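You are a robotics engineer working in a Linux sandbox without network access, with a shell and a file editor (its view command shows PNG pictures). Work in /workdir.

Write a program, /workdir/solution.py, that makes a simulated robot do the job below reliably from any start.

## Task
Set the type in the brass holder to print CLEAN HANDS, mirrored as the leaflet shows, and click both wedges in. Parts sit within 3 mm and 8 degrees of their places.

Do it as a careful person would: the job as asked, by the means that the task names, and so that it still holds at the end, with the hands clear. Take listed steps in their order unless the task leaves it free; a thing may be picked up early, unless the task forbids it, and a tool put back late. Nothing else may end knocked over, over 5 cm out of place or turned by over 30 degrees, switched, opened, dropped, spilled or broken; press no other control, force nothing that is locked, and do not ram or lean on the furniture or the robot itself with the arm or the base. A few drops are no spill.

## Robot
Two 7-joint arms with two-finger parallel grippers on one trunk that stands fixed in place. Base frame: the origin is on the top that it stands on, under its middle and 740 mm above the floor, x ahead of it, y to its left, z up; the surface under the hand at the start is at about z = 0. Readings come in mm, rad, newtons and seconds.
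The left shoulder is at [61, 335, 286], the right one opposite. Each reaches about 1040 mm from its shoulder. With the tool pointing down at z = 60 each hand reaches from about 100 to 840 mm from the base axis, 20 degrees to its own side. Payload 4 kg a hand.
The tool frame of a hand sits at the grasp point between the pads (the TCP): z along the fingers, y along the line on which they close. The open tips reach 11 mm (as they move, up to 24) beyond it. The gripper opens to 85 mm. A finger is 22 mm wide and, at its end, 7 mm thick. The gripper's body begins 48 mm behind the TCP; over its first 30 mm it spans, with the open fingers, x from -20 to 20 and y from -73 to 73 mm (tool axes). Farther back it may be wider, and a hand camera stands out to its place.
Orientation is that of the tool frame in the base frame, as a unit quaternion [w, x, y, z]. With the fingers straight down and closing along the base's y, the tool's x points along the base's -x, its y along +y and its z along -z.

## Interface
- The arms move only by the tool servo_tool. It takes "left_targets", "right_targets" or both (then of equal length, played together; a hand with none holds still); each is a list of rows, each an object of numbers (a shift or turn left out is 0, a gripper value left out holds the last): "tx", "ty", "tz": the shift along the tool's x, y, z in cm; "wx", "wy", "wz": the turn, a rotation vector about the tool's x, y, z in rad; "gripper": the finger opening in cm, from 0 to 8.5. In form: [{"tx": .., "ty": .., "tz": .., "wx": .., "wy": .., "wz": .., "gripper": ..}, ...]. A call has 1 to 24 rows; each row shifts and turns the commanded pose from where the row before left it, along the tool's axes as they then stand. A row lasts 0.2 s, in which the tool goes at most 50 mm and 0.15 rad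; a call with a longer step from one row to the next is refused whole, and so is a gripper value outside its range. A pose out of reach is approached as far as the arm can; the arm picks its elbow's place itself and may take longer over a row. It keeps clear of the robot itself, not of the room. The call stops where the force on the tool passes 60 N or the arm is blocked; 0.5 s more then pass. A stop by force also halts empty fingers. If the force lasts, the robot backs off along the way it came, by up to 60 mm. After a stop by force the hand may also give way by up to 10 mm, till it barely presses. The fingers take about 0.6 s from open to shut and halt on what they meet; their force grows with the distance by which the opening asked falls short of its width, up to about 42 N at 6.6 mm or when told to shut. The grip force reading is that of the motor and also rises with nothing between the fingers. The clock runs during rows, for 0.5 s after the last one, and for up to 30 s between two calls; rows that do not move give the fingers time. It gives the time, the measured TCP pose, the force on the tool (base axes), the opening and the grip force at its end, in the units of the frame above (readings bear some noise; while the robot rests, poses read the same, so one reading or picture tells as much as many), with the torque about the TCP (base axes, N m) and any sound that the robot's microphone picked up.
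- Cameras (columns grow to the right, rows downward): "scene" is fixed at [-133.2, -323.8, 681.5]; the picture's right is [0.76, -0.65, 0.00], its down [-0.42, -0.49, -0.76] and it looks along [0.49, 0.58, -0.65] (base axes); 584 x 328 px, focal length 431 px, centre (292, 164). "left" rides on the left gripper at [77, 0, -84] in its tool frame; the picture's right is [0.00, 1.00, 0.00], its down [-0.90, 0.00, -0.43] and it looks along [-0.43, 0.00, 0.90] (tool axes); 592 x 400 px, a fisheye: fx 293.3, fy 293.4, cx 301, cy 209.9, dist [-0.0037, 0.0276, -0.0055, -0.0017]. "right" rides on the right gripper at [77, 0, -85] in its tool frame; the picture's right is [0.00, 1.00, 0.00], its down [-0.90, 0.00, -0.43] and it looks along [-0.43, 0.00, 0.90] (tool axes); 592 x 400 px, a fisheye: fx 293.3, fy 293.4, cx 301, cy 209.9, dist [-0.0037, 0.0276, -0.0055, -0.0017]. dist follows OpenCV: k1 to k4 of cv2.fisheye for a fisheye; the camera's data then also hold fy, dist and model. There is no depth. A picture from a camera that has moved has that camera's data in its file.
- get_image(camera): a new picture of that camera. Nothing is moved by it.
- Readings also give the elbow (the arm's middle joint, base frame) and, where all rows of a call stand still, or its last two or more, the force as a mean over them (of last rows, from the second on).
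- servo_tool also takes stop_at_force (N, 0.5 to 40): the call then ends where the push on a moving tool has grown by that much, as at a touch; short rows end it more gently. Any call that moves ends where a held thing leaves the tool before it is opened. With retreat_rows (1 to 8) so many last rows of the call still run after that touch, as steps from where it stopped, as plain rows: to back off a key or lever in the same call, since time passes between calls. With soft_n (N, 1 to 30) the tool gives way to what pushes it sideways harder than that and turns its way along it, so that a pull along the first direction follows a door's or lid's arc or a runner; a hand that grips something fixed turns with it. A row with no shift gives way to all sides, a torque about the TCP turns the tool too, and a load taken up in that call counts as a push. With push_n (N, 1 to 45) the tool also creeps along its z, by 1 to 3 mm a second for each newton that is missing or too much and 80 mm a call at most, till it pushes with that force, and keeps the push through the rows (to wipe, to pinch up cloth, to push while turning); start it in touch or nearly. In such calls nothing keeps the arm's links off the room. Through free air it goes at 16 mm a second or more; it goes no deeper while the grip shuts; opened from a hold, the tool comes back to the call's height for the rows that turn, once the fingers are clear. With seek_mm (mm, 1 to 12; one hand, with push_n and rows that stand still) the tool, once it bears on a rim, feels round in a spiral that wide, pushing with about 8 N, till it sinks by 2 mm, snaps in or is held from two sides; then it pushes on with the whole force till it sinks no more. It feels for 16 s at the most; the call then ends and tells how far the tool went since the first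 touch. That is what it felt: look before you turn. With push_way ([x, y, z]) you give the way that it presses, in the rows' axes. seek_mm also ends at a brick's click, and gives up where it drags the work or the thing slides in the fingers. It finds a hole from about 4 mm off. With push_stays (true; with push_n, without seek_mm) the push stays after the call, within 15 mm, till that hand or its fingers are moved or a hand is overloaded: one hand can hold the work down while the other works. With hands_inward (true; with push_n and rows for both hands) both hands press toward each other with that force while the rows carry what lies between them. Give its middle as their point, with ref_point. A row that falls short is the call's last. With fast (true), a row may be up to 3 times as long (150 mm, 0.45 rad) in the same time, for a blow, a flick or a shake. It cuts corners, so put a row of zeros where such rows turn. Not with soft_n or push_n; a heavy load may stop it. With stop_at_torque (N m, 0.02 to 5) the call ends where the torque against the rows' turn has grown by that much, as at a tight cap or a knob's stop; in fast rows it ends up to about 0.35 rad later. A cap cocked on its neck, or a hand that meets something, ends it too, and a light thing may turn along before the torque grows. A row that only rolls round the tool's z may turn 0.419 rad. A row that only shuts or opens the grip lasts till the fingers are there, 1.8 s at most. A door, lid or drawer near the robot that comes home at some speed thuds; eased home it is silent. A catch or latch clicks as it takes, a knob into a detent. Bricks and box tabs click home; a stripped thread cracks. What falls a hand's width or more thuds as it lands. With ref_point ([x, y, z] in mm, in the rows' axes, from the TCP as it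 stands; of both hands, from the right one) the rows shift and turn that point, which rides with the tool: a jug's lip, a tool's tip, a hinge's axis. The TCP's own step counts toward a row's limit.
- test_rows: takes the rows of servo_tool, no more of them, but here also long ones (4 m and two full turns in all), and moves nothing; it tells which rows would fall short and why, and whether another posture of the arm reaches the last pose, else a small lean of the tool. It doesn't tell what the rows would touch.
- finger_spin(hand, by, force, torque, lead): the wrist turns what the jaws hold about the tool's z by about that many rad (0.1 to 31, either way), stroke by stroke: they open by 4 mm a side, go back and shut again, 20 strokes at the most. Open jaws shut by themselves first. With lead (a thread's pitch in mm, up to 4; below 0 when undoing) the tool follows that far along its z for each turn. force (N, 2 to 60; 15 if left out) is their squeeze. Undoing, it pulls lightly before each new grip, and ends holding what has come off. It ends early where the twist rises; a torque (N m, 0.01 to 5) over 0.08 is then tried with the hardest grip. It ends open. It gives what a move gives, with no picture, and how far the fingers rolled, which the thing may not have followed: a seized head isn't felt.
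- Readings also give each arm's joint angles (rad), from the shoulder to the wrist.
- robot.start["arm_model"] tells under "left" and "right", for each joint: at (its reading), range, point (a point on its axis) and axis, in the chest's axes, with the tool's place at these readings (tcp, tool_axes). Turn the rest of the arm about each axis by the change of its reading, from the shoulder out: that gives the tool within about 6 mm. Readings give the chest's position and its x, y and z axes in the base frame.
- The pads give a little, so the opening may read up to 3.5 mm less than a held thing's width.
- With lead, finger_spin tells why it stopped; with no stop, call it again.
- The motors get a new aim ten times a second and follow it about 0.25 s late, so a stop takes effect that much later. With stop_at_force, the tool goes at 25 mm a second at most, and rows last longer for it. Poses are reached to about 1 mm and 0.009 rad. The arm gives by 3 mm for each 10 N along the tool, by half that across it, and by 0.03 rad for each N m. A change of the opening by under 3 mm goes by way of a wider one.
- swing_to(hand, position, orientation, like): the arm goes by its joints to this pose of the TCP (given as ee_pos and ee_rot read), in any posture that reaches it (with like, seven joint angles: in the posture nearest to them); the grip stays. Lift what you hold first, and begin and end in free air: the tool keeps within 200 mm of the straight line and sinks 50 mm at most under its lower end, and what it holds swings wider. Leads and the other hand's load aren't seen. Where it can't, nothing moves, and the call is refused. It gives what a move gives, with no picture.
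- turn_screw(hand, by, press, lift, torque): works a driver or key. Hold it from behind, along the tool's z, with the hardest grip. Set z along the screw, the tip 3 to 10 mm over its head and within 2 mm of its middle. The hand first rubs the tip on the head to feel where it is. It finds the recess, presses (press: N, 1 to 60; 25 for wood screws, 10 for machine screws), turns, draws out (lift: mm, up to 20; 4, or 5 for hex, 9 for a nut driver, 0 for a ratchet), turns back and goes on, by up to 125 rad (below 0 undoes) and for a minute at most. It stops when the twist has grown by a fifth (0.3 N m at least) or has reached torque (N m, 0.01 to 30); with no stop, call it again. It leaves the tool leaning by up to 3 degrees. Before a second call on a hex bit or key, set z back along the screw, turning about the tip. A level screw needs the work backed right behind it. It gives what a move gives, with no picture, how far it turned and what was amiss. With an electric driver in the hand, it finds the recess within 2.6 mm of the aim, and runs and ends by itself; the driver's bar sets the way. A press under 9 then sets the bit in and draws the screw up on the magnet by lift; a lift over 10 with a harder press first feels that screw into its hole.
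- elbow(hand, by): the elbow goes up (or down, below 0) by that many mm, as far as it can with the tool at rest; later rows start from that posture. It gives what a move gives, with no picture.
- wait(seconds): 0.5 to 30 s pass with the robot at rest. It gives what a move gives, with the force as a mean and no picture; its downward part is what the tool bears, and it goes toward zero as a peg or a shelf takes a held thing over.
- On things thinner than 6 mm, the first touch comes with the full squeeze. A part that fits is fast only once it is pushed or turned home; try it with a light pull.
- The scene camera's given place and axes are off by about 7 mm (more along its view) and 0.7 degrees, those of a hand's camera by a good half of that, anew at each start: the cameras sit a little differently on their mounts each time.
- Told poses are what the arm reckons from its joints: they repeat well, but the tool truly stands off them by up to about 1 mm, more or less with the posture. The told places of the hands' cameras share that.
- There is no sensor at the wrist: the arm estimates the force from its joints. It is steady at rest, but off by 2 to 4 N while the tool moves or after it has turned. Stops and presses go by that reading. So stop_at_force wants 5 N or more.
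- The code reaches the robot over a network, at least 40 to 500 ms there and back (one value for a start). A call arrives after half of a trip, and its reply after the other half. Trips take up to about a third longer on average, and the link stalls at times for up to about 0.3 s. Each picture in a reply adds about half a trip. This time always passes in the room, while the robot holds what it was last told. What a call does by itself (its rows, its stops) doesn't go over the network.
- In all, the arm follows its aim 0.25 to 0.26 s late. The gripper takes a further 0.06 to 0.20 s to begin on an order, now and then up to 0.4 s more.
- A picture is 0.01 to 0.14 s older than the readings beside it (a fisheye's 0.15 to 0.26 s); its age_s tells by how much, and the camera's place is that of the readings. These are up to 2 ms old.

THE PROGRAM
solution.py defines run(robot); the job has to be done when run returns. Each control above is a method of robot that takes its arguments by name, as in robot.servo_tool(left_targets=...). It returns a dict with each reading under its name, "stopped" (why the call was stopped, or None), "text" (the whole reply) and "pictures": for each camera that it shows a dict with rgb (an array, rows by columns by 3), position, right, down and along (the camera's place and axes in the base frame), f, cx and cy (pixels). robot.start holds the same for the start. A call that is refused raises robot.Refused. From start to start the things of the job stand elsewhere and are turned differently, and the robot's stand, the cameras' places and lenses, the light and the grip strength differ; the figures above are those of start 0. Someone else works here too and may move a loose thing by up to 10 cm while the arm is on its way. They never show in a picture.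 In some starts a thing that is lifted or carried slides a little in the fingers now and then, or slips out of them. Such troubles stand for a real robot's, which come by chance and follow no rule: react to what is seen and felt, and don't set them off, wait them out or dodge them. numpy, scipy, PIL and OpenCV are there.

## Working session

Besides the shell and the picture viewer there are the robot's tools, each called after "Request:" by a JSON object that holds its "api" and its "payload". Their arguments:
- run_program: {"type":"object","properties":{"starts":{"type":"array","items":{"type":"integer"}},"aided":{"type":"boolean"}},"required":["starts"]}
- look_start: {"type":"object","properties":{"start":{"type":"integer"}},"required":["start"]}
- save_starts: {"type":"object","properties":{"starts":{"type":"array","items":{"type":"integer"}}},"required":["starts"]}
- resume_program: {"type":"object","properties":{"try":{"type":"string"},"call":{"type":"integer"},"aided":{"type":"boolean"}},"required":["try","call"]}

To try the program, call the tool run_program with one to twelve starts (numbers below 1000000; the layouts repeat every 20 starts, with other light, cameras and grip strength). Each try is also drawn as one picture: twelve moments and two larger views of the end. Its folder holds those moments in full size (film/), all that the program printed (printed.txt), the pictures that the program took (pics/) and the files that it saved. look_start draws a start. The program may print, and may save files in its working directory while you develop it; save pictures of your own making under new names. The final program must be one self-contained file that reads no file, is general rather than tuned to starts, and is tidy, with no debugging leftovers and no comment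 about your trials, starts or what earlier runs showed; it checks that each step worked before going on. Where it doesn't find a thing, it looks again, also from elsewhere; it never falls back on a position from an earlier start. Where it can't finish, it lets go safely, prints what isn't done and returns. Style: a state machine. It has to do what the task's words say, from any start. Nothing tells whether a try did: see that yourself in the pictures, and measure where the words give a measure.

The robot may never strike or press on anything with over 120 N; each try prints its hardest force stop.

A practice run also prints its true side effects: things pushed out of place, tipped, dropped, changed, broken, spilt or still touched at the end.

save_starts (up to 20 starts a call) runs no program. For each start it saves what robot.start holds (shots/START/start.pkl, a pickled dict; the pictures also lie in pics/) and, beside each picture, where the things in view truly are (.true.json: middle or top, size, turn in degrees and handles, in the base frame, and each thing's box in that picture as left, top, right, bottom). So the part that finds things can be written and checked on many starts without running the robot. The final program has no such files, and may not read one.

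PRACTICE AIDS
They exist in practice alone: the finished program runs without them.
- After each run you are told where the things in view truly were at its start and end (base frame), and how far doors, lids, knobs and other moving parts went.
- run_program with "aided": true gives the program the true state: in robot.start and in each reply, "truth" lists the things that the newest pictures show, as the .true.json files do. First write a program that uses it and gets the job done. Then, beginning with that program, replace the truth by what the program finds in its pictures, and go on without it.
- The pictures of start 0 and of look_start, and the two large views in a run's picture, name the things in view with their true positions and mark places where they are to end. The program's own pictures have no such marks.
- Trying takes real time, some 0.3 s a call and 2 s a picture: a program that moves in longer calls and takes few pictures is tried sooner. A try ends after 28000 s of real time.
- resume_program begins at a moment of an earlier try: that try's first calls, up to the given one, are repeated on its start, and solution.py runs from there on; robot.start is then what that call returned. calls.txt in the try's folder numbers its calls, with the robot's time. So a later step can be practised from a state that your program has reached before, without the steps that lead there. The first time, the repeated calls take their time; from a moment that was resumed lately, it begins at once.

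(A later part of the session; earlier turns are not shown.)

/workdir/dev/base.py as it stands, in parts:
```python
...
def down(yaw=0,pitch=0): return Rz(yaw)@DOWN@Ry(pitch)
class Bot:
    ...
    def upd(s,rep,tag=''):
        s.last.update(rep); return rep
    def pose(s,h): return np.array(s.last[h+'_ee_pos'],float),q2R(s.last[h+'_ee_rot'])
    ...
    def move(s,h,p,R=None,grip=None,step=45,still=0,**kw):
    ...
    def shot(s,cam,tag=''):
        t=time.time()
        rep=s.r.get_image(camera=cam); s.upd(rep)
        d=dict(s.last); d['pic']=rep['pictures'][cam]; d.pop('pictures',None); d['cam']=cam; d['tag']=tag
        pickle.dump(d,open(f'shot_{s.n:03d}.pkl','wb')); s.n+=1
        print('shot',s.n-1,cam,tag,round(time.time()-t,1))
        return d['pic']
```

View /tmp/b.png

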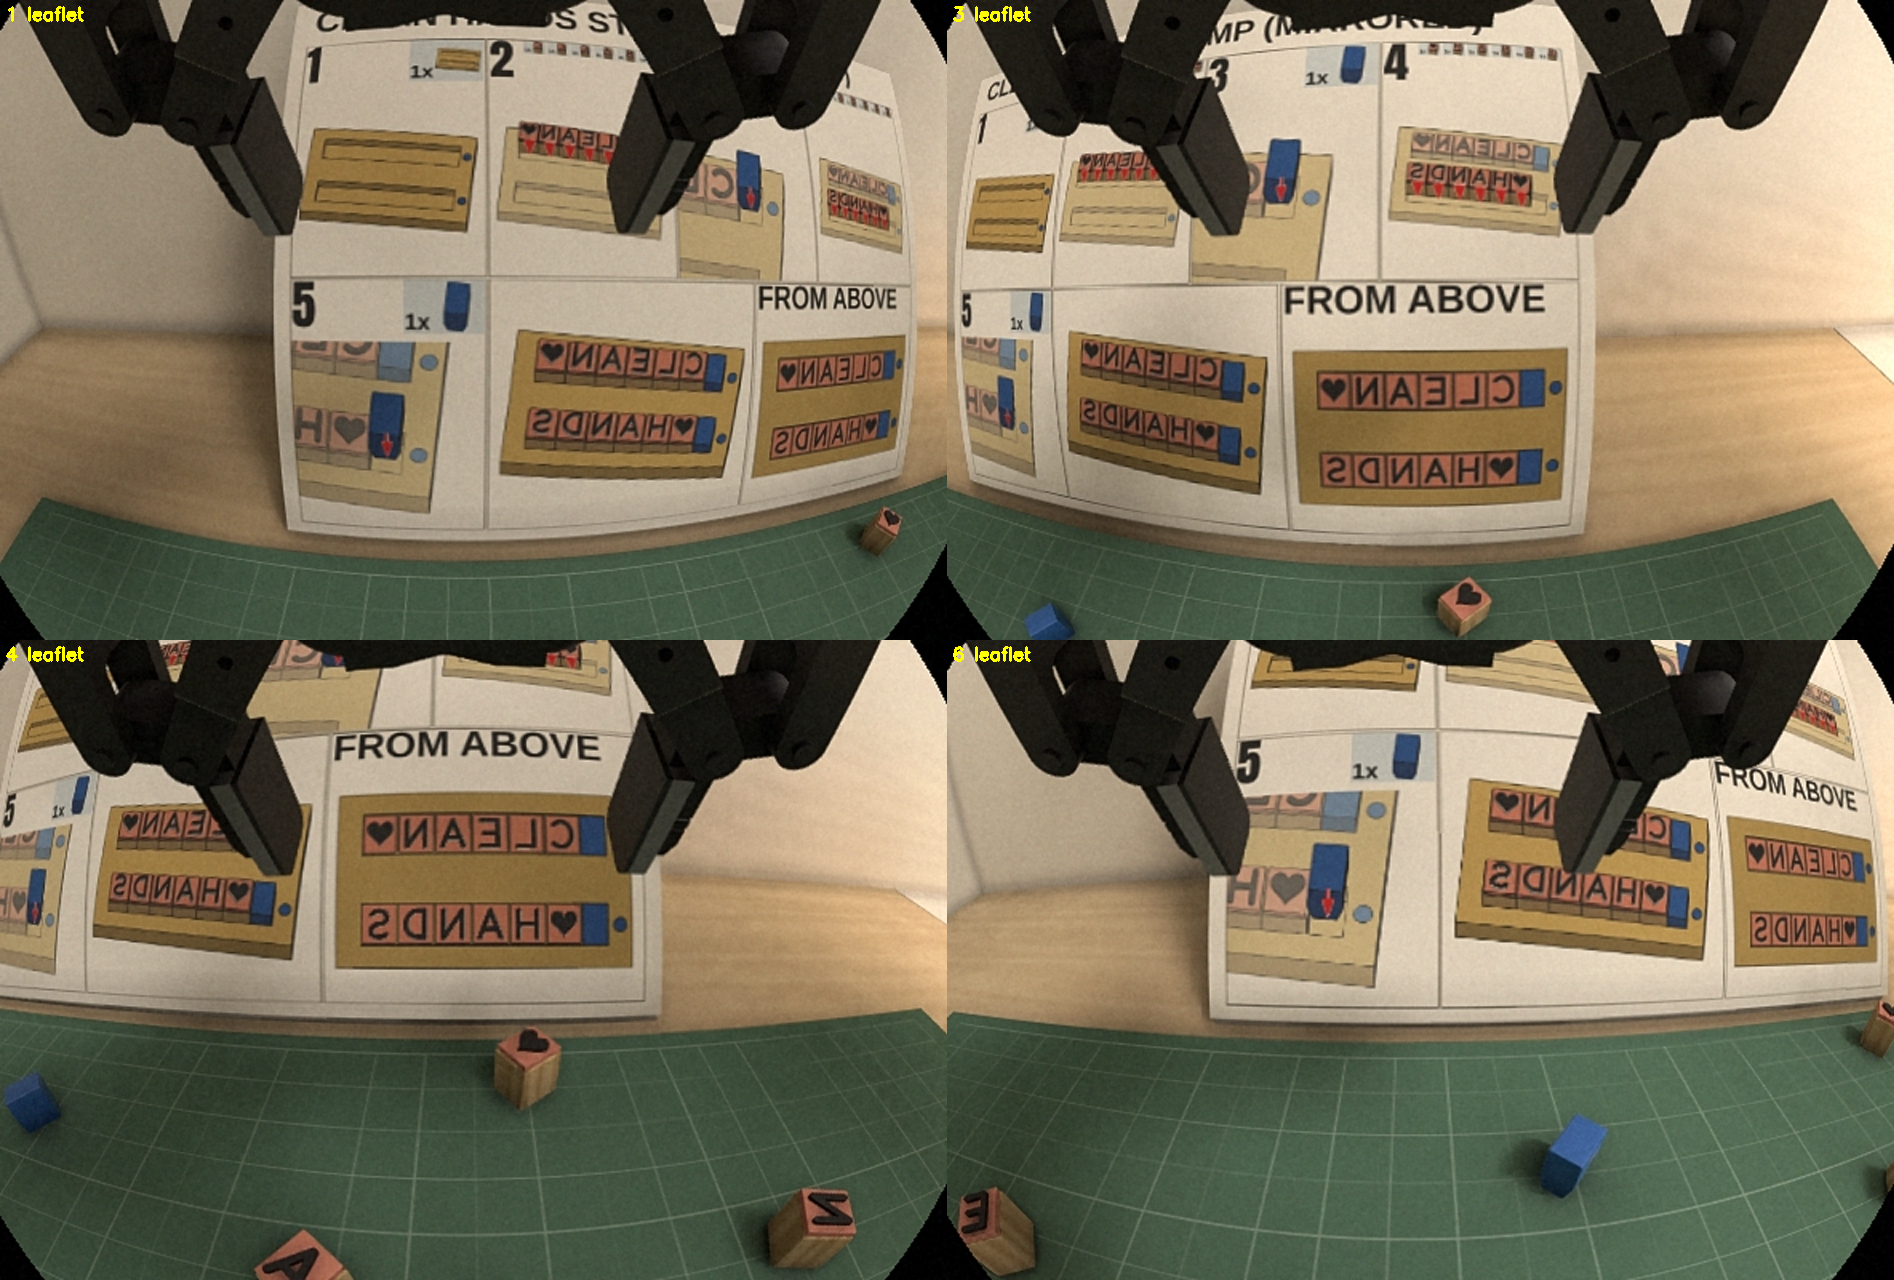

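View /tmp/a.png

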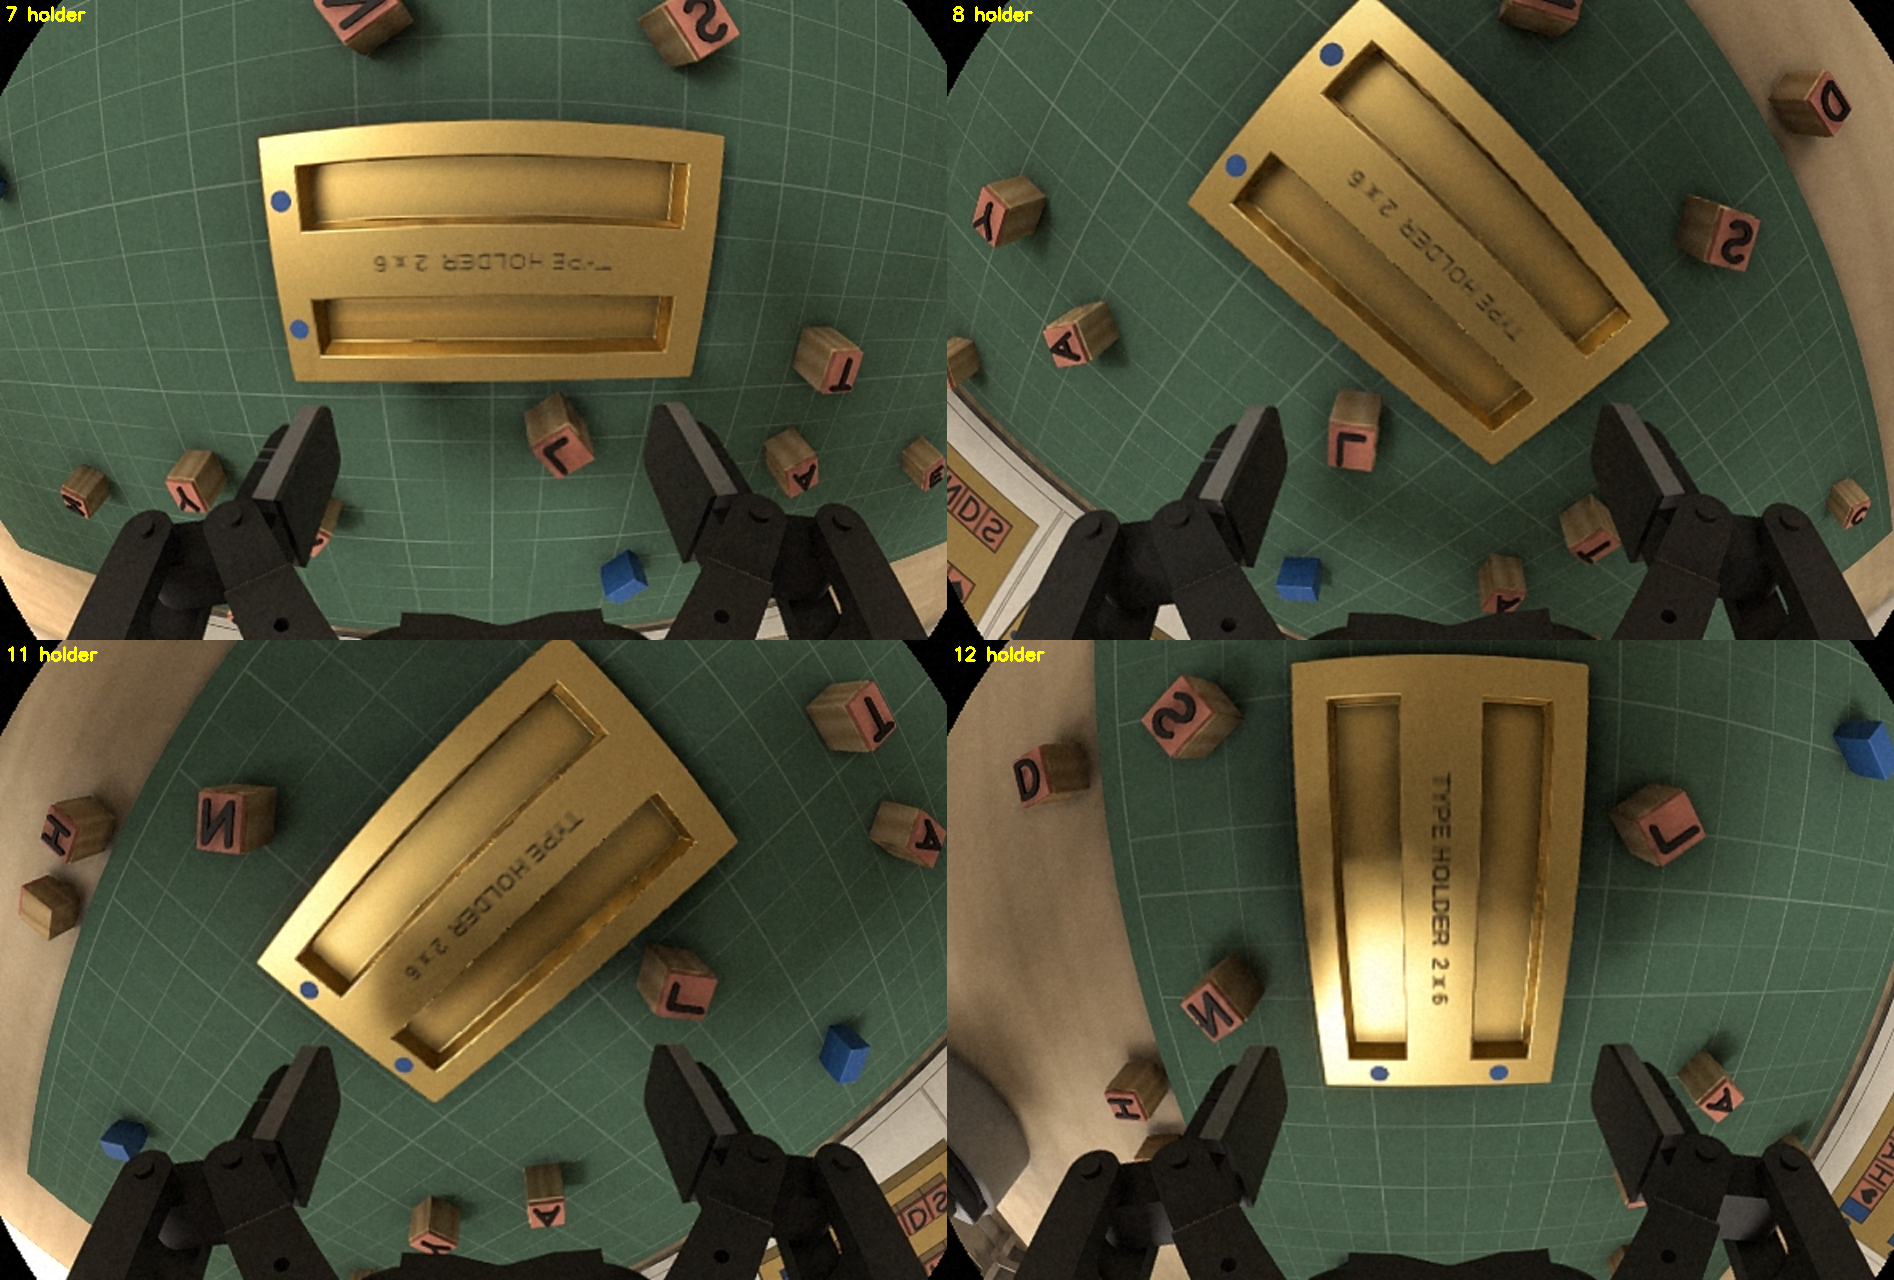

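```bash
cd /workdir; cat > dev/cam.py <<'EOF'
import numpy as np, cv2, pickle
from scipy.spatial.transform import Rotation as Rot
def q2R(q): return Rot.from_quat([q[1],q[2],q[3],q[0]]).as_matrix()
class Cam:
    def __init__(s,pic,corr=np.zeros(6)):
        s.pic=pic; s.rgb=pic['rgb']
        R=np.array([pic['right'],pic['down'],pic['along']],float).T
        u,_,vt=np.linalg.svd(R); R=u@vt
        s.p=np.array(pic['position'],float)+R@corr[:3]; s.R=R@Rot.from_rotvec(corr[3:]).as_matrix()
        s.k=pic.get('dist'); s.f=np.array([pic['f'],pic.get('fy',pic['f'])]); s.c=np.array([pic['cx'],pic['cy']])
    def project(s,P):
        Q=(np.asarray(P,float)-s.p)@s.R
        r=np.hypot(Q[...,0],Q[...,1])+1e-9
        if s.k is None: return Q[...,:2]/Q[...,2:]*s.f+s.c
        t=np.arctan2(r,Q[...,2]); t2=t*t; k=s.k
        d=t*(1+t2*(k[0]+t2*(k[1]+t2*(k[2]+t2*k[3]))))
        return Q[...,:2]*(d/r)[...,None]*s.f+s.c
    def ray(s,uv):
        m=(np.asarray(uv,float)-s.c)/s.f; d=np.linalg.norm(m,axis=-1)+1e-9; t=d.copy(); k=s.k
        if k is None: return np.concatenate([m,np.ones_like(m[...,:1])],-1)@s.R.T
        for _ in range(8):
            t2=t*t; t=d/(1+t2*(k[0]+t2*(k[1]+t2*(k[2]+t2*k[3]))))
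        return np.concatenate([m*(np.sin(t)/d)[...,None],np.cos(t)[...,None]],-1)@s.R.T
    def hit(s,uv,z):
        r=s.ray(uv); return s.p+r*((z-s.p[2])/r[...,2])[...,None]
    def rect(s,c,ex,ey,w,h,res):
        u=(np.arange(int(w*res))+.5)/res-w/2; v=(np.arange(int(h*res))+.5)/res-h/2
        P=np.array(c,float)+u[None,:,None]*np.array(ex,float)+v[:,None,None]*np.array(ey,float)
        m=s.project(P).astype(np.float32)
        return cv2.remap(s.rgb,m[...,0],m[...,1],cv2.INTER_CUBIC)
def load(d,i): return pickle.load(open(f'{d}/shot_{i:03d}.pkl','rb'))
EOF
cat > /tmp/t.py <<'EOF'
import sys; sys.path.insert(0,'/workdir/dev')
from cam import *
ims=[]
for i in (7,8,11,12):
    s=load('runs/003_start0',i); c=Cam(s['pic'])
    R=q2R(s['left_ee_rot']); print(R.T@(c.p-s['left_ee_pos']), np.round(R.T@c.R,4).tolist(), s['pic']['age_s'])
    im=c.rect([304,134,22],[0,-1,0],[-1,0,0],150,96,6)[:,:,::-1].copy()
    for (w,h) in ((132,78),):
        cv2.rectangle(im,(int(450-w*3),int(288-h*3)),(int(450+w*3),int(288+h*3)),(0,0,255),1)
    ims.append(im)
cv2.imwrite('/tmp/a.png',np.vstack([np.hstack(ims[:2]),np.hstack(ims[2:])]))
EOF
python3 /tmp/t.py
```

```text
[ 76.84453311   0.68662187 -83.99331093] [[0.0005, -0.9024, -0.4309], [1.0, 0.0005, -0.0001], [0.0003, -0.4309, 0.9024]] 0.153
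[ 76.60075946   0.49353466 -84.05914628] [[-0.0001, -0.9033, -0.4291], [1.0, 0.0002, -0.0007], [0.0007, -0.4291, 0.9033]] 0.157
[ 77.6641344    0.45708589 -83.8179772 ] [[0.0021, -0.902, -0.4318], [1.0, 0.0011, 0.0025], [-0.0018, -0.4318, 0.902]] 0.175
[ 77.61877034   0.17475945 -83.69077578] [[-0.0014, -0.9027, -0.4302], [1.0, -0.0016, 0.0], [-0.0007, -0.4302, 0.9027]] 0.172
```

View /tmp/a.png

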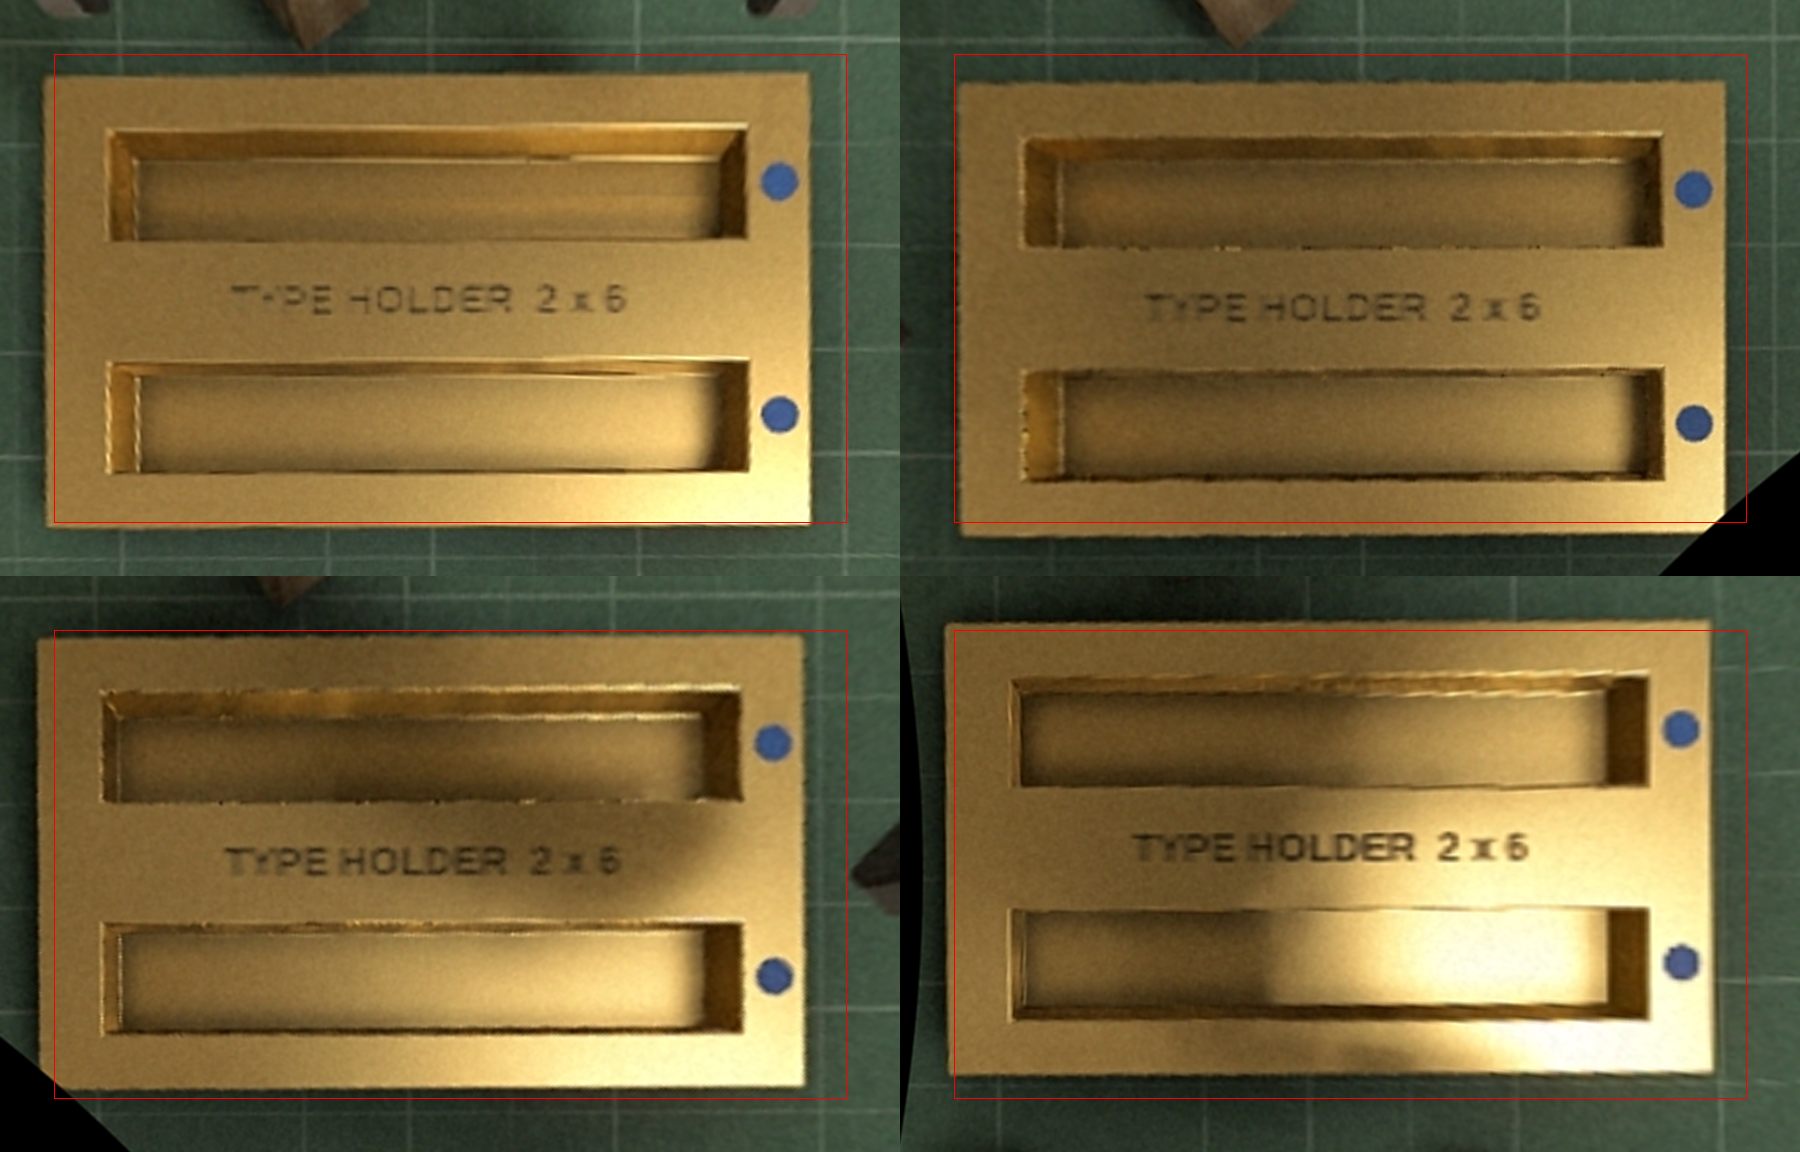

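```bash
cd /workdir; cat > dev/e2.py <<'EOF'
def run(robot):
    b=Bot(robot); truth=robot.start['truth']
    b.move('right',[350,-350,300],down(-90))
    b.move('left',[400,300,200],down(-90))
    b.move('left',[304,134,70],down(-90))
    def show(tag):
        p,R=b.pose('left'); print(tag,b.last['time'],p,np.round(Rot.from_matrix(R@down(-90).T).as_rotvec(),4),b.last['left_wrist_force'])
    show('arr')
    for i in range(4):
        b.upd(robot.wait(seconds=0.5)); show('wait')
    for i in range(3):
        b.upd(robot.servo_tool(left_targets=[{'tx':0.0}])); show('zero')
    for i in range(6):
        b.upd(robot.servo_tool(left_targets=[{'tx':0.03}])); show('tx+.3')
    for i in range(6):
        b.upd(robot.servo_tool(left_targets=[{'ty':0.03}])); show('ty+.3')
    for i in range(6):
        b.upd(robot.servo_tool(left_targets=[{'ty':-0.03}])); show('ty-.3')
    for i in range(4):
        b.upd(robot.servo_tool(left_targets=[{'tz':0.5}])); show('tz+5')
    for i in range(4):
        b.upd(robot.servo_tool(left_targets=[{'tz':-0.5}])); show('tz-5')
    for i in range(4):
        b.upd(robot.servo_tool(left_targets=[{'wz':0.005}])); show('wz')
    for i in range(4):
        b.move('left',[304,134,70],down(-90))
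    for yaw in (-90,-135,-180,-225,-270,-180,-90):
        R=down(yaw)
        b.move('left',np.array([304,134,80])-R[:,0]*30,R,still=2)
        b.shot('left','holder')
    for t in truth:
        c=np.array(t['centre']); 
        if c[1]>300 and c[0]<300 or c[0]<200 and c[1]>100: continue
        yaw=-90 if c[1]<200 else -45
        R=down(yaw)
        b.move('left',np.array([c[0],c[1],65])-R[:,0]*45,R,grip=85,still=2)
        b.shot('left',t['name'])
    b.move('left',[400,300,200],down(-90))
    b.move('left',[400,480,300],down(-90))
    b.move('right',[350,-50,200],down(-90))
    for c in ([228,399],[170,182],[170,6]):
        R=down(-250)
        b.move('right',np.array([300,c[1],100]),down(-170))
        b.move('right',np.array([c[0],c[1],65])-R[:,0]*45,R,grip=85,still=2)
        b.shot('right','far')
EOF
cat dev/base.py dev/e2.py > solution.py
```

```text
(no output)
```

Request:
{"api": "run_program", "payload": {"starts": [0], "aided": true}}

```text
start 0: the program ran to its end; ended at 134 s after 98 calls; force stops 0; side effects: none; picture: runs/004_start0/film.png
truly, at the start (base frame, mm): heart type block middle [499.0, -5.0, 18.0], turned -143.0 degrees; letter n type block middle [232.0, 100.0, 18.0], turned 33.0 degrees; letter a type block middle [392.0, 265.0, 18.0], turned -63.0 degrees; letter e type block middle [411.0, 376.0, 18.0], turned -57.0 degrees; letter l type block middle [368.0, 157.0, 18.0], turned -53.0 degrees; letter c type block middle [228.0, 399.0, 18.0], turned -32.0 degrees; letter s type block middle [234.0, 189.0, 18.0], turned -53.0 degrees; letter d type block middle [170.0, 182.0, 12.0], turned -170.0 degrees; letter n type block middle [419.0, -85.0, 18.0], turned 162.0 degrees; letter a type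 block middle [416.0, 57.0, 18.0], turned -128.0 degrees; letter h type block middle [173.0, 50.0, 12.0], turned -86.0 degrees; heart type block middle [170.0, 6.0, 9.0], turned 101.0 degrees; locking wedge middle [459.0, 197.0, 16.0], turned -132.0 degrees; locking wedge middle [255.0, -83.0, 16.0], turned 134.0 degrees; letter y type block middle [398.0, 4.0, 18.0], turned -87.0 degrees; letter t type block middle [341.0, 264.0, 18.0], turned -90.0 degrees
truly, at the end (base frame, mm): letter n type block middle [232.0, 100.0, 18.0], turned 33.0 degrees; letter a type block middle [392.0, 265.0, 18.0], turned -63.0 degrees; letter e type block middle [411.0, 376.0, 18.0], turned -57.0 degrees; letter l type block middle [368.0, 157.0, 18.0], turned -53.0 degrees; letter c type block middle [228.0, 399.0, 18.0], turned -32.0 degrees; letter s type block middle [234.0, 189.0, 18.0], turned -53.0 degrees; letter d type block middle [170.0, 182.0, 12.0], turned -170.0 degrees; letter n type block middle [419.0, -85.0, 18.0], turned 162.0 degrees; letter a type block middle [416.0, 57.0, 18.0], turned -128.0 degrees; letter h type block middle [173.0, 50.0, 12.0], turned -86.0 degrees; heart type block middle [170.0, 6.0, 9.0], turned 101.0 degrees; locking wedge middle [459.0, 197.0, 16.0], turned -132.0 degrees; locking wedge middle [255.0, -83.0, 16.0], turned 134.0 degrees; brass type holder middle [304.0, 134.0, 14.0], turned -90.0 degrees; green work mat middle [359.0, 134.0, 3.0], turned -90.0 degrees; letter y type block middle [398.0, 4.0, 18.0], turned -87.0 degrees
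 -128.   65.] err [ 0.6 -0.8 -0.1] [ 0.      0.     -0.0014] stop None F [-0.3, -2.0, -0.4] w 85.0 0.1 pics [] real 2.2 t 102.1 j [1.323, 0.733, 0.253, 1.651, -0.239, 0.787, -2.534]
shot 18 left locking wedge 1.5
move left [398. -41.  65.] err [-0.4  0.6  0.1] [ 0.      0.     -0.0014] stop None F [-1.5, -2.2, -0.4] w 85.0 0.1 pics [] real 1.7 t 104.4 j [0.981, 0.737, 0.244, 1.642, -0.23, 0.792, -2.204]
shot 19 left letter y type block 1.8
move left [372.8 232.2  65. ] err [-0.72 -0.58 -0.1 ] [-0.0041 -0.0048 -0.0005] stop None F [-1.1, -0.8, -0.5] w 85.0 0.1 pics [] real 2.2 t 107.4 j [0.595, 0.492, 0.393, 2.241, -0.421, 0.469, -2.222]
shot 20 left letter t type block 1.5
move left [400 300 200] err [-0.3  0.7  0.4] [-0.0014  0.0071 -0.0014] stop None F [-1.7, -0.5, -1.1] w 85.0 0.1 pics [] real 1.9 t 109.8 j [0.391, 0.218, 0.372, 2.002, -0.098, 0.944, -1.538]
move left [400 480 300] err [-1.5 -0.5  0.1] [ 0.0042 -0.0042  0.0071] stop None F [-1.9, -1.2, -1.5] w 85.0 0.0 pics [] real 1.4 t 111.5 j [0.038, 0.168, 0.543, 1.717, -0.089, 1.276, -1.054]
move right [350 -50 200] err [ 0.4 -0.9  0.6] [ 0.0014 -0.0014 -0.    ] stop None F [-0.8, -2.2, 0.3] w 85.0 0.1 pics [] real 2.7 t 114.6 j [0.824, 0.335, 0.08, 1.817, -0.031, 0.986, 0.84]
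move right [300 399 100] err [  4.7 -48.6   8.8] [-0.0002  0.002   0.1489] stop None F [0.8, -5.5, 0.6] w 85.0 0.0 pics [] real 3.1 t 118.4 j [1.227, 1.377, 0.298, 0.019, -0.298, 1.747, -0.895]
move right [212.6 441.3  65. ] err [ 83.59 -85.19  40.9 ] [ 0.0059 -0.0068  1.4181] stop None F [-1.8, -3.9, 2.3] w 85.0 0.0 pics [] real 2.4 t 120.0 j [1.241, 1.377, 0.314, 0.028, -0.314, 1.731, -1.038]
shot 21 right far 1.6
move right [300 182 100] err [-0.4  1.3 -0.4] [-0.0042  0.0016 -0.0043] stop None F [-0.1, -5.0, 0.4] w 85.0 0.1 pics [] real 2.5 t 123.7 j [1.292, 0.812, 0.295, 1.344, -0.248, 1.026, -0.784]
move right [154.6 224.3  65. ] err [-0.41 -0.49 -0.5 ] [ 0.0016 -0.0011 -0.0009] stop None F [0.8, -5.0, 0.7] w 85.0 0.1 pics [] real 2.4 t 126.9 j [1.738, 0.904, 0.634, 1.412, -0.581, 1.012, -2.201]
shot 22 right far 2.2
move right [300   6 100] err [-0.4 -0.3  0. ] [0.006  0.0005 0.0037] stop None F [-0.4, -4.8, 1.7] w 85.0 0.0 pics [] real 2.7 t 130.0 j [1.148, 0.527, 0.284, 1.932, -0.222, 0.709, -0.555]
move right [154.6  48.3  65. ] err [ 0.99  0.41 -0.3 ] [-0.0023 -0.0033 -0.0009] stop None F [-0.9, -4.5, 1.4] w 85.0 0.1 pics [] real 2.8 t 133.2 j [1.784, 0.634, 0.654, 2.039, -0.609, 0.67, -1.951]
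shot 23 right far 1.8
```

```bash
cd /workdir; d=$(ls -d runs/* | tail -1); echo $d; cut -c1-230 $d/printed.txt | grep -v ^shot
```

```text
runs/004_start0
move right [ 350 -350  300] err [-0.5 -0.5  0.3] [ 0.0014 -0.0042 -0.0028] stop None F [-1.5, -3.5, 1.1] w 85.0 0.1 pics [] real 3.1 t 3.2 j [0.316, -0.037, 0.38, 1.918, 0.012, 1.255, 1.628]
move left [400 300 200] err [-0.2  0.3 -0.5] [ 0.0014  0.0042 -0.    ] stop None F [-0.6, -0.6, -0.6] w 85.0 0.0 pics [] real 3.1 t 6.4 j [0.374, 0.216, 0.346, 2.005, -0.089, 0.937, -1.552]
move left [304 134  70] err [ 0.7 -0.4 -0.4] [-0.0014 -0.0042  0.0028] stop None F [-2.0, -0.9, -0.2] w 85.0 0.1 pics [] real 2.6 t 8.5 j [0.82, 0.449, 0.192, 2.271, -0.195, 0.435, -2.046]
arr 8.5 [304.7 133.6  69.6] [-0.0014 -0.0042  0.0028] [-2.0, -0.9, -0.2]
wait 9.8 [304.6 133.3  70.7] [-0.0042 -0.0014  0.0057] [-1.5, -1.4, -0.8]
wait 11.1 [304.6 133.3  70.7] [-0.0042 -0.0014  0.0028] [-1.3, -1.3, -0.9]
wait 12.4 [304.6 133.3  70.7] [-0.0042 -0.0014  0.0028] [-1.2, -1.7, -0.8]
wait 13.6 [304.6 133.3  70.7] [-0.0042 -0.0014  0.0028] [-1.4, -2.1, -1.2]
zero 14.6 [304.6 133.3  70.7] [-0.0042 -0.0014  0.0028] [-1.2, -2.0, -1.3]
zero 15.5 [304.6 133.3  70.7] [-0.0042 -0.0014  0.0028] [-1.0, -2.0, -1.3]
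zero 16.5 [304.6 133.3  70.7] [-0.0042 -0.0014  0.0028] [-1.0, -1.9, -1.7]
tx+.3 17.5 [304.6 133.3  70.7] [-0.0042 -0.0014  0.0028] [-0.9, -1.8, -1.7]
tx+.3 18.4 [304.6 133.3  70.7] [-0.0042 -0.0014  0.0028] [-1.3, -1.9, -1.9]
tx+.3 19.4 [304.7 134.3  70.6] [-0.0042 -0.0042  0.0057] [-0.3, -2.2, -0.3]
tx+.3 20.4 [304.6 134.4  70.4] [-0.0042 -0.0014  0.0028] [-0.2, -1.7, -0.7]
tx+.3 21.4 [305.3 135.1  70.5] [-0.0042 -0.0014  0.0028] [-1.6, -0.9, -1.0]
tx+.3 22.3 [304.6 135.7  70.4] [-0.0042 -0.0014  0.0028] [-1.3, -1.2, -1.6]
ty+.3 23.3 [304.7 135.6  70.5] [-0.0042 -0.0014  0.0028] [-1.1, -1.2, -2.0]
ty+.3 24.3 [305.3 135.1  70.5] [-0.0042 -0.0014  0.0028] [-2.1, -1.4, -0.4]
ty+.3 25.2 [305.2 135.2  70.5] [-0.0042 -0.0014  0.0028] [-2.1, -1.3, -0.4]
ty+.3 26.2 [306.1 135.8  70.2] [-0.0042 -0.0014  0.0028] [-3.1, -1.1, -0.8]
ty+.3 27.2 [306.  135.8  70.2] [-0.0042 -0.0014  0.0028] [-3.0, -0.9, -1.2]
ty+.3 28.2 [306.6 135.3  70.2] [-0.0042 -0.0014  0.0028] [-2.7, -1.0, -0.5]
ty-.3 29.1 [306.5 135.3  70.3] [-0.0042 -0.0014  0.0028] [-2.4, -1.1, -1.1]
ty-.3 30.1 [306.5 135.3  70.2] [-0.0042 -0.0014  0.0057] [-2.4, -1.0, -0.8]
ty-.3 31.1 [305.6 135.3  70.2] [-0.0042 -0.0042  0.0028] [-1.1, -0.2, 0.0]
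ty-.3 32.0 [305.8 135.4  70. ] [-0.0042 -0.0014  0.0028] [-2.0, -0.5, 0.3]
ty-.3 33.0 [305.8 135.4  70.1] [-0.0042 -0.0014  0.0028] [-2.3, -0.5, 0.3]
ty-.3 33.9 [304.5 135.6  70.4] [-0.0042 -0.0014  0.0028] [-2.5, -1.3, -0.7]
tz+5 34.9 [304.6 135.2  65.6] [-0.0042 -0.0014  0.0057] [-2.0, -1.2, -0.5]
tz+5 35.9 [304.1 135.7  60.7] [-0.0014 -0.0014  0.0057] [-1.9, -2.0, -0.7]
tz+5 36.9 [305.4 135.7  55.8] [-0.0042 -0.0042  0.0057] [-1.8, -1.2, 0.0]
tz+5 37.8 [305.1 135.7  50.4] [-0.0014 -0.0014  0.0028] [-2.6, -1.0, -1.5]
tz-5 38.8 [304.4 135.1  55.7] [-0.0042 -0.0042  0.0028] [-1.0, -2.0, -1.2]
tz-5 39.7 [304.5 135.8  61. ] [-0.0042 -0.0042  0.0057] [-1.4, -1.3, -1.0]
tz-5 40.7 [304.7 135.5  65.4] [-0.0042 -0.0042  0.0028] [-1.9, -1.6, -1.2]
tz-5 41.7 [304.7 135.6  70.5] [-0.0042 -0.0042  0.0028] [-1.5, -1.7, -1.8]
wz 42.6 [304.9 135.5  70.5] [-0.0028 -0.0028 -0.0057] [-1.2, -1.5, -0.9]
wz 43.6 [304.9 135.5  70.5] [-0.0028 -0.0028 -0.0057] [-1.2, -1.1, -0.9]
wz 44.6 [304.9 135.5  70.5] [-0.0028 -0.0028 -0.0141] [-1.1, -0.8, -0.1]
wz 45.5 [304.9 135.5  70.5] [-0.0042 -0.0042 -0.0226] [-1.0, -1.2, -0.7]
move left [304 134  70] err [-0.4 -0.3  0.5] [0.0014 0.0042 0.0028] stop None F [-1.4, -1.3, -1.1] w 85.0 0.1 pics [] real 1.0 t 46.5 j [0.826, 0.447, 0.199, 2.267, -0.199, 0.447, -2.039]
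move left [304 134  70] err [ 0.7  0.9 -0.6] [-0.0028 -0.0028  0.0028] stop None F [-2.5, -0.5, -0.6] w 85.0 0.0 pics [] real 1.4 t 47.5 j [0.819, 0.447, 0.194, 2.274, -0.202, 0.431, -2.032]
move left [304 134  70] err [-0.3 -0.8 -0.3] [-0.0028 -0.0028  0.0028] stop None F [-1.0, -1.1, -2.4] w 85.0 0.0 pics [] real 0.9 t 48.5 j [0.826, 0.447, 0.195, 2.274, -0.202, 0.431, -2.037]
move left [304 134  70] err [0.3 0.3 0.4] [ 0.0014  0.0042 -0.0071] stop None F [-2.1, -2.2, -1.0] w 85.0 0.0 pics [] real 1.0 t 49.4 j [0.822, 0.449, 0.195, 2.265, -0.197, 0.449, -2.03]
move left [304. 104.  80.] err [-0.7  0.  -0.4] [ 0.0042 -0.0014  0.0014] stop None F [-2.9, -1.1, -1.7] w 85.0 0.0 pics [] real 1.4 t 50.8 j [0.92, 0.449, 0.225, 2.201, -0.19, 0.511, -2.122]
move left [282.8 112.8  80. ] err [ 0.71 -0.19  0.  ] [ 0.0041 -0.0048 -0.0014] stop None F [-0.9, -2.6, -0.4] w 85.0 0.1 pics [] real 2.3 t 53.5 j [0.782, 0.417, 0.012, 2.258, 0.002, 0.466, -1.557]
move left [274. 134.  80.] err [-0.4 -0.1  0.5] [-0.002  0.002  0.004] stop None F [-2.2, -1.7, -0.6] w 85.0 0.0 pics [] real 2.3 t 56.3 j [0.567, 0.4, -0.213, 2.318, 0.19, 0.44, -0.941]
move left [282.8 155.2  80. ] err [ 0.81 -0.21 -0.2 ] [ 0.0018 -0.0008 -0.0005] stop None F [-2.0, -2.0, -1.2] w 85.0 0.0 pics [] real 2.3 t 59.0 j [0.302, 0.428, -0.459, 2.33, 0.431, 0.461, -0.33]
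move left [304. 164.  80.] err [-0.4 -0.1 -0.4] [-0.0042  0.0014 -0.0028] stop None F [-2.0, -0.8, -1.1] w 85.0 0.0 pics [] real 2.1 t 61.8 j [0.072, 0.499, -0.682, 2.293, 0.625, 0.536, 0.326]
move left [274. 134.  80.] err [ 0.3  0.2 -0.2] [-0.002 -0.    -0.004] stop None F [-2.9, -1.1, -1.4] w 85.0 0.2 pics [] real 3.1 t 65.7 j [0.567, 0.401, -0.213, 2.32, 0.195, 0.436, -0.937]
move left [304. 104.  80.] err [-0.3  0.1 -0.7] [0.0014 0.0014 0.0028] stop None F [-2.1, -0.5, -0.9] w 85.0 0.1 pics [] real 2.9 t 69.7 j [0.913, 0.45, 0.22, 2.201, -0.194, 0.51, -2.117]
move left [499. -50.  65.] err [-0.2 -0.1  0. ] [0.0014 0.0014 0.0028] stop None F [-1.8, -0.9, -0.4] w 85.0 0.0 pics [] real 2.0 t 72.4 j [0.838, 0.881, 0.241, 1.312, -0.223, 0.976, -2.129]
move left [232.  55.  65.] err [ 0.2  0.8 -0.4] [0.0028 0.     0.0028] stop None F [-0.8, -0.8, -1.3] w 85.0 0.1 pics [] real 2.1 t 75.4 j [1.182, 0.478, 0.23, 2.241, -0.246, 0.445, -2.327]
move left [423.8 233.2  65. ] err [ 0.98 -0.98 -0.2 ] [ 0.0008  0.0018 -0.005 ] stop None F [-0.6, 0.2, 0.5] w 85.0 0.1 pics [] real 2.0 t 78.2 j [0.545, 0.565, 0.394, 2.075, -0.389, 0.574, -2.227]
move left [442.8 344.2  65. ] err [-0.72  0.02  0.2 ] [-0.0018  0.0008  0.0014] stop None F [-1.1, -1.0, -0.7] w 85.0 0.0 pics [] real 1.6 t 80.3 j [0.237, 0.569, 0.386, 2.059, -0.382, 0.581, -1.941]
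move left [368. 112.  65.] err [-0.2 -0.6 -0.7] [-0.0028 -0.0028 -0.0028] stop None F [-2.3, -0.4, 0.4] w 85.0 0.1 pics [] real 2.0 t 83.1 j [0.763, 0.546, 0.201, 2.075, -0.204, 0.534, -1.984]
move left [234. 144.  65.] err [0.1 0.3 0.3] [ 0.0042 -0.0014  0.0014] stop None F [-1.5, -0.3, -0.8] w 85.0 0.0 pics [] real 2.0 t 85.5 j [0.983, 0.391, 0.211, 2.452, -0.248, 0.316, -2.124]
move left [ 419. -130.   65.] err [-0.4 -0.3  0.6] [-0.0028 -0.      0.0028] stop None F [-2.0, -1.1, -1.4] w 85.0 0.0 pics [] real 2.4 t 88.7 j [1.033, 0.885, 0.244, 1.304, -0.23, 0.977, -2.318]
move left [416.  12.  65.] err [0.6 0.9 0.2] [-0.0057 -0.      0.0028] stop None F [-1.5, -1.4, 0.6] w 85.0 0.0 pics [] real 1.6 t 91.1 j [0.874, 0.695, 0.236, 1.733, -0.229, 0.737, -2.094]
move left [173.   5.  65.] err [0.  1.1 0.3] [ 0.0057  0.     -0.0057] stop None F [-1.8, -2.2, -0.7] w 85.0 0.0 pics [] real 1.9 t 93.8 j [1.422, 0.504, 0.253, 2.178, -0.253, 0.492, -2.539]
move left [170. -39.  65.] err [ 0.4 -0.4 -0.3] [ 0.0014 -0.0014 -0.    ] stop None F [-1.9, -0.7, 0.4] w 85.0 0.0 pics [] real 1.2 t 95.8 j [1.471, 0.564, 0.267, 2.046, -0.26, 0.567, -2.595]
move left [459. 152.  65.] err [-0.1  0.5 -0.4] [-0.      0.0028 -0.0014] stop None F [-1.6, -0.9, -0.3] w 85.0 0.1 pics [] real 2.0 t 98.9 j [0.555, 0.634, 0.202, 1.873, -0.199, 0.656, -1.801]
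move left [ 255. -128.   65.] err [ 0.6 -0.8 -0.1] [ 0.      0.     -0.0014] stop None F [-0.3, -2.0, -0.4] w 85.0 0.1 pics [] real 2.2 t 102.1 j [1.323, 0.733, 0.253, 1.651, -0.239, 0.787, -2.534]
move left [398. -41.  65.] err [-0.4  0.6  0.1] [ 0.      0.     -0.0014] stop None F [-1.5, -2.2, -0.4] w 85.0 0.1 pics [] real 1.7 t 104.4 j [0.981, 0.737, 0.244, 1.642, -0.23, 0.792, -2.204]
move left [372.8 232.2  65. ] err [-0.72 -0.58 -0.1 ] [-0.0041 -0.0048 -0.0005] stop None F [-1.1, -0.8, -0.5] w 85.0 0.1 pics [] real 2.2 t 107.4 j [0.595, 0.492, 0.393, 2.241, -0.421, 0.469, -2.222]
move left [400 300 200] err [-0.3  0.7  0.4] [-0.0014  0.0071 -0.0014] stop None F [-1.7, -0.5, -1.1] w 85.0 0.1 pics [] real 1.9 t 109.8 j [0.391, 0.218, 0.372, 2.002, -0.098, 0.944, -1.538]
move left [400 480 300] err [-1.5 -0.5  0.1] [ 0.0042 -0.0042  0.0071] stop None F [-1.9, -1.2, -1.5] w 85.0 0.0 pics [] real 1.4 t 111.5 j [0.038, 0.168, 0.543, 1.717, -0.089, 1.276, -1.054]
move right [350 -50 200] err [ 0.4 -0.9  0.6] [ 0.0014 -0.0014 -0.    ] stop None F [-0.8, -2.2, 0.3] w 85.0 0.1 pics [] real 2.7 t 114.6 j [0.824, 0.335, 0.08, 1.817, -0.031, 0.986, 0.84]
move right [300 399 100] err [  4.7 -48.6   8.8] [-0.0002  0.002   0.1489] stop None F [0.8, -5.5, 0.6] w 85.0 0.0 pics [] real 3.1 t 118.4 j [1.227, 1.377, 0.298, 0.019, -0.298, 1.747, -0.895]
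move right [212.6 441.3  65. ] err [ 83.59 -85.19  40.9 ] [ 0.0059 -0.0068  1.4181] stop None F [-1.8, -3.9, 2.3] w 85.0 0.0 pics [] real 2.4 t 120.0 j [1.241, 1.377, 0.314, 0.028, -0.314, 1.731, -1.038]
move right [300 182 100] err [-0.4  1.3 -0.4] [-0.0042  0.0016 -0.0043] stop None F [-0.1, -5.0, 0.4] w 85.0 0.1 pics [] real 2.5 t 123.7 j [1.292, 0.812, 0.295, 1.344, -0.248, 1.026, -0.784]
move right [154.6 224.3  65. ] err [-0.41 -0.49 -0.5 ] [ 0.0016 -0.0011 -0.0009] stop None F [0.8, -5.0, 0.7] w 85.0 0.1 pics [] real 2.4 t 126.9 j [1.738, 0.904, 0.634, 1.412, -0.581, 1.012, -2.201]
move right [300   6 100] err [-0.4 -0.3  0. ] [0.006  0.0005 0.0037] stop None F [-0.4, -4.8, 1.7] w 85.0 0.0 pics [] real 2.7 t 130.0 j [1.148, 0.527, 0.284, 1.932, -0.222, 0.709, -0.555]
move right [154.6  48.3  65. ] err [ 0.99  0.41 -0.3 ] [-0.0023 -0.0033 -0.0009] stop None F [-0.9, -4.5, 1.4] w 85.0 0.1 pics [] real 2.8 t 133.2 j [1.784, 0.634, 0.654, 2.039, -0.609, 0.67, -1.951]
```

```bash
cd /workdir; cat > /tmp/t.py <<'EOF'
import sys; sys.path.insert(0,'/workdir/dev')
from cam import *
ims=[]
for i in list(range(7,21))+[22,23]:
    s=load('runs/004_start0',i); c=Cam(s['pic'])
    cen=c.p+q2R(s[s['cam']+'_ee_rot'])@np.array([-32,0,0]); cen[2]=20
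    u,v=c.project(cen).astype(int)
    im=cv2.resize(c.rgb[v-45:v+45,u-45:u+45,::-1],None,fx=4.5,fy=4.5,interpolation=cv2.INTER_CUBIC)
    cv2.putText(im,f"{i} {s['tag']}",(5,20),0,0.6,(0,255,255),2)
    ims.append(im)
cv2.imwrite('/tmp/a.png',np.vstack([np.hstack(ims[k:k+4]) for k in range(0,16,4)]))
EOF
python3 /tmp/t.py
```

```text
(no output)
```

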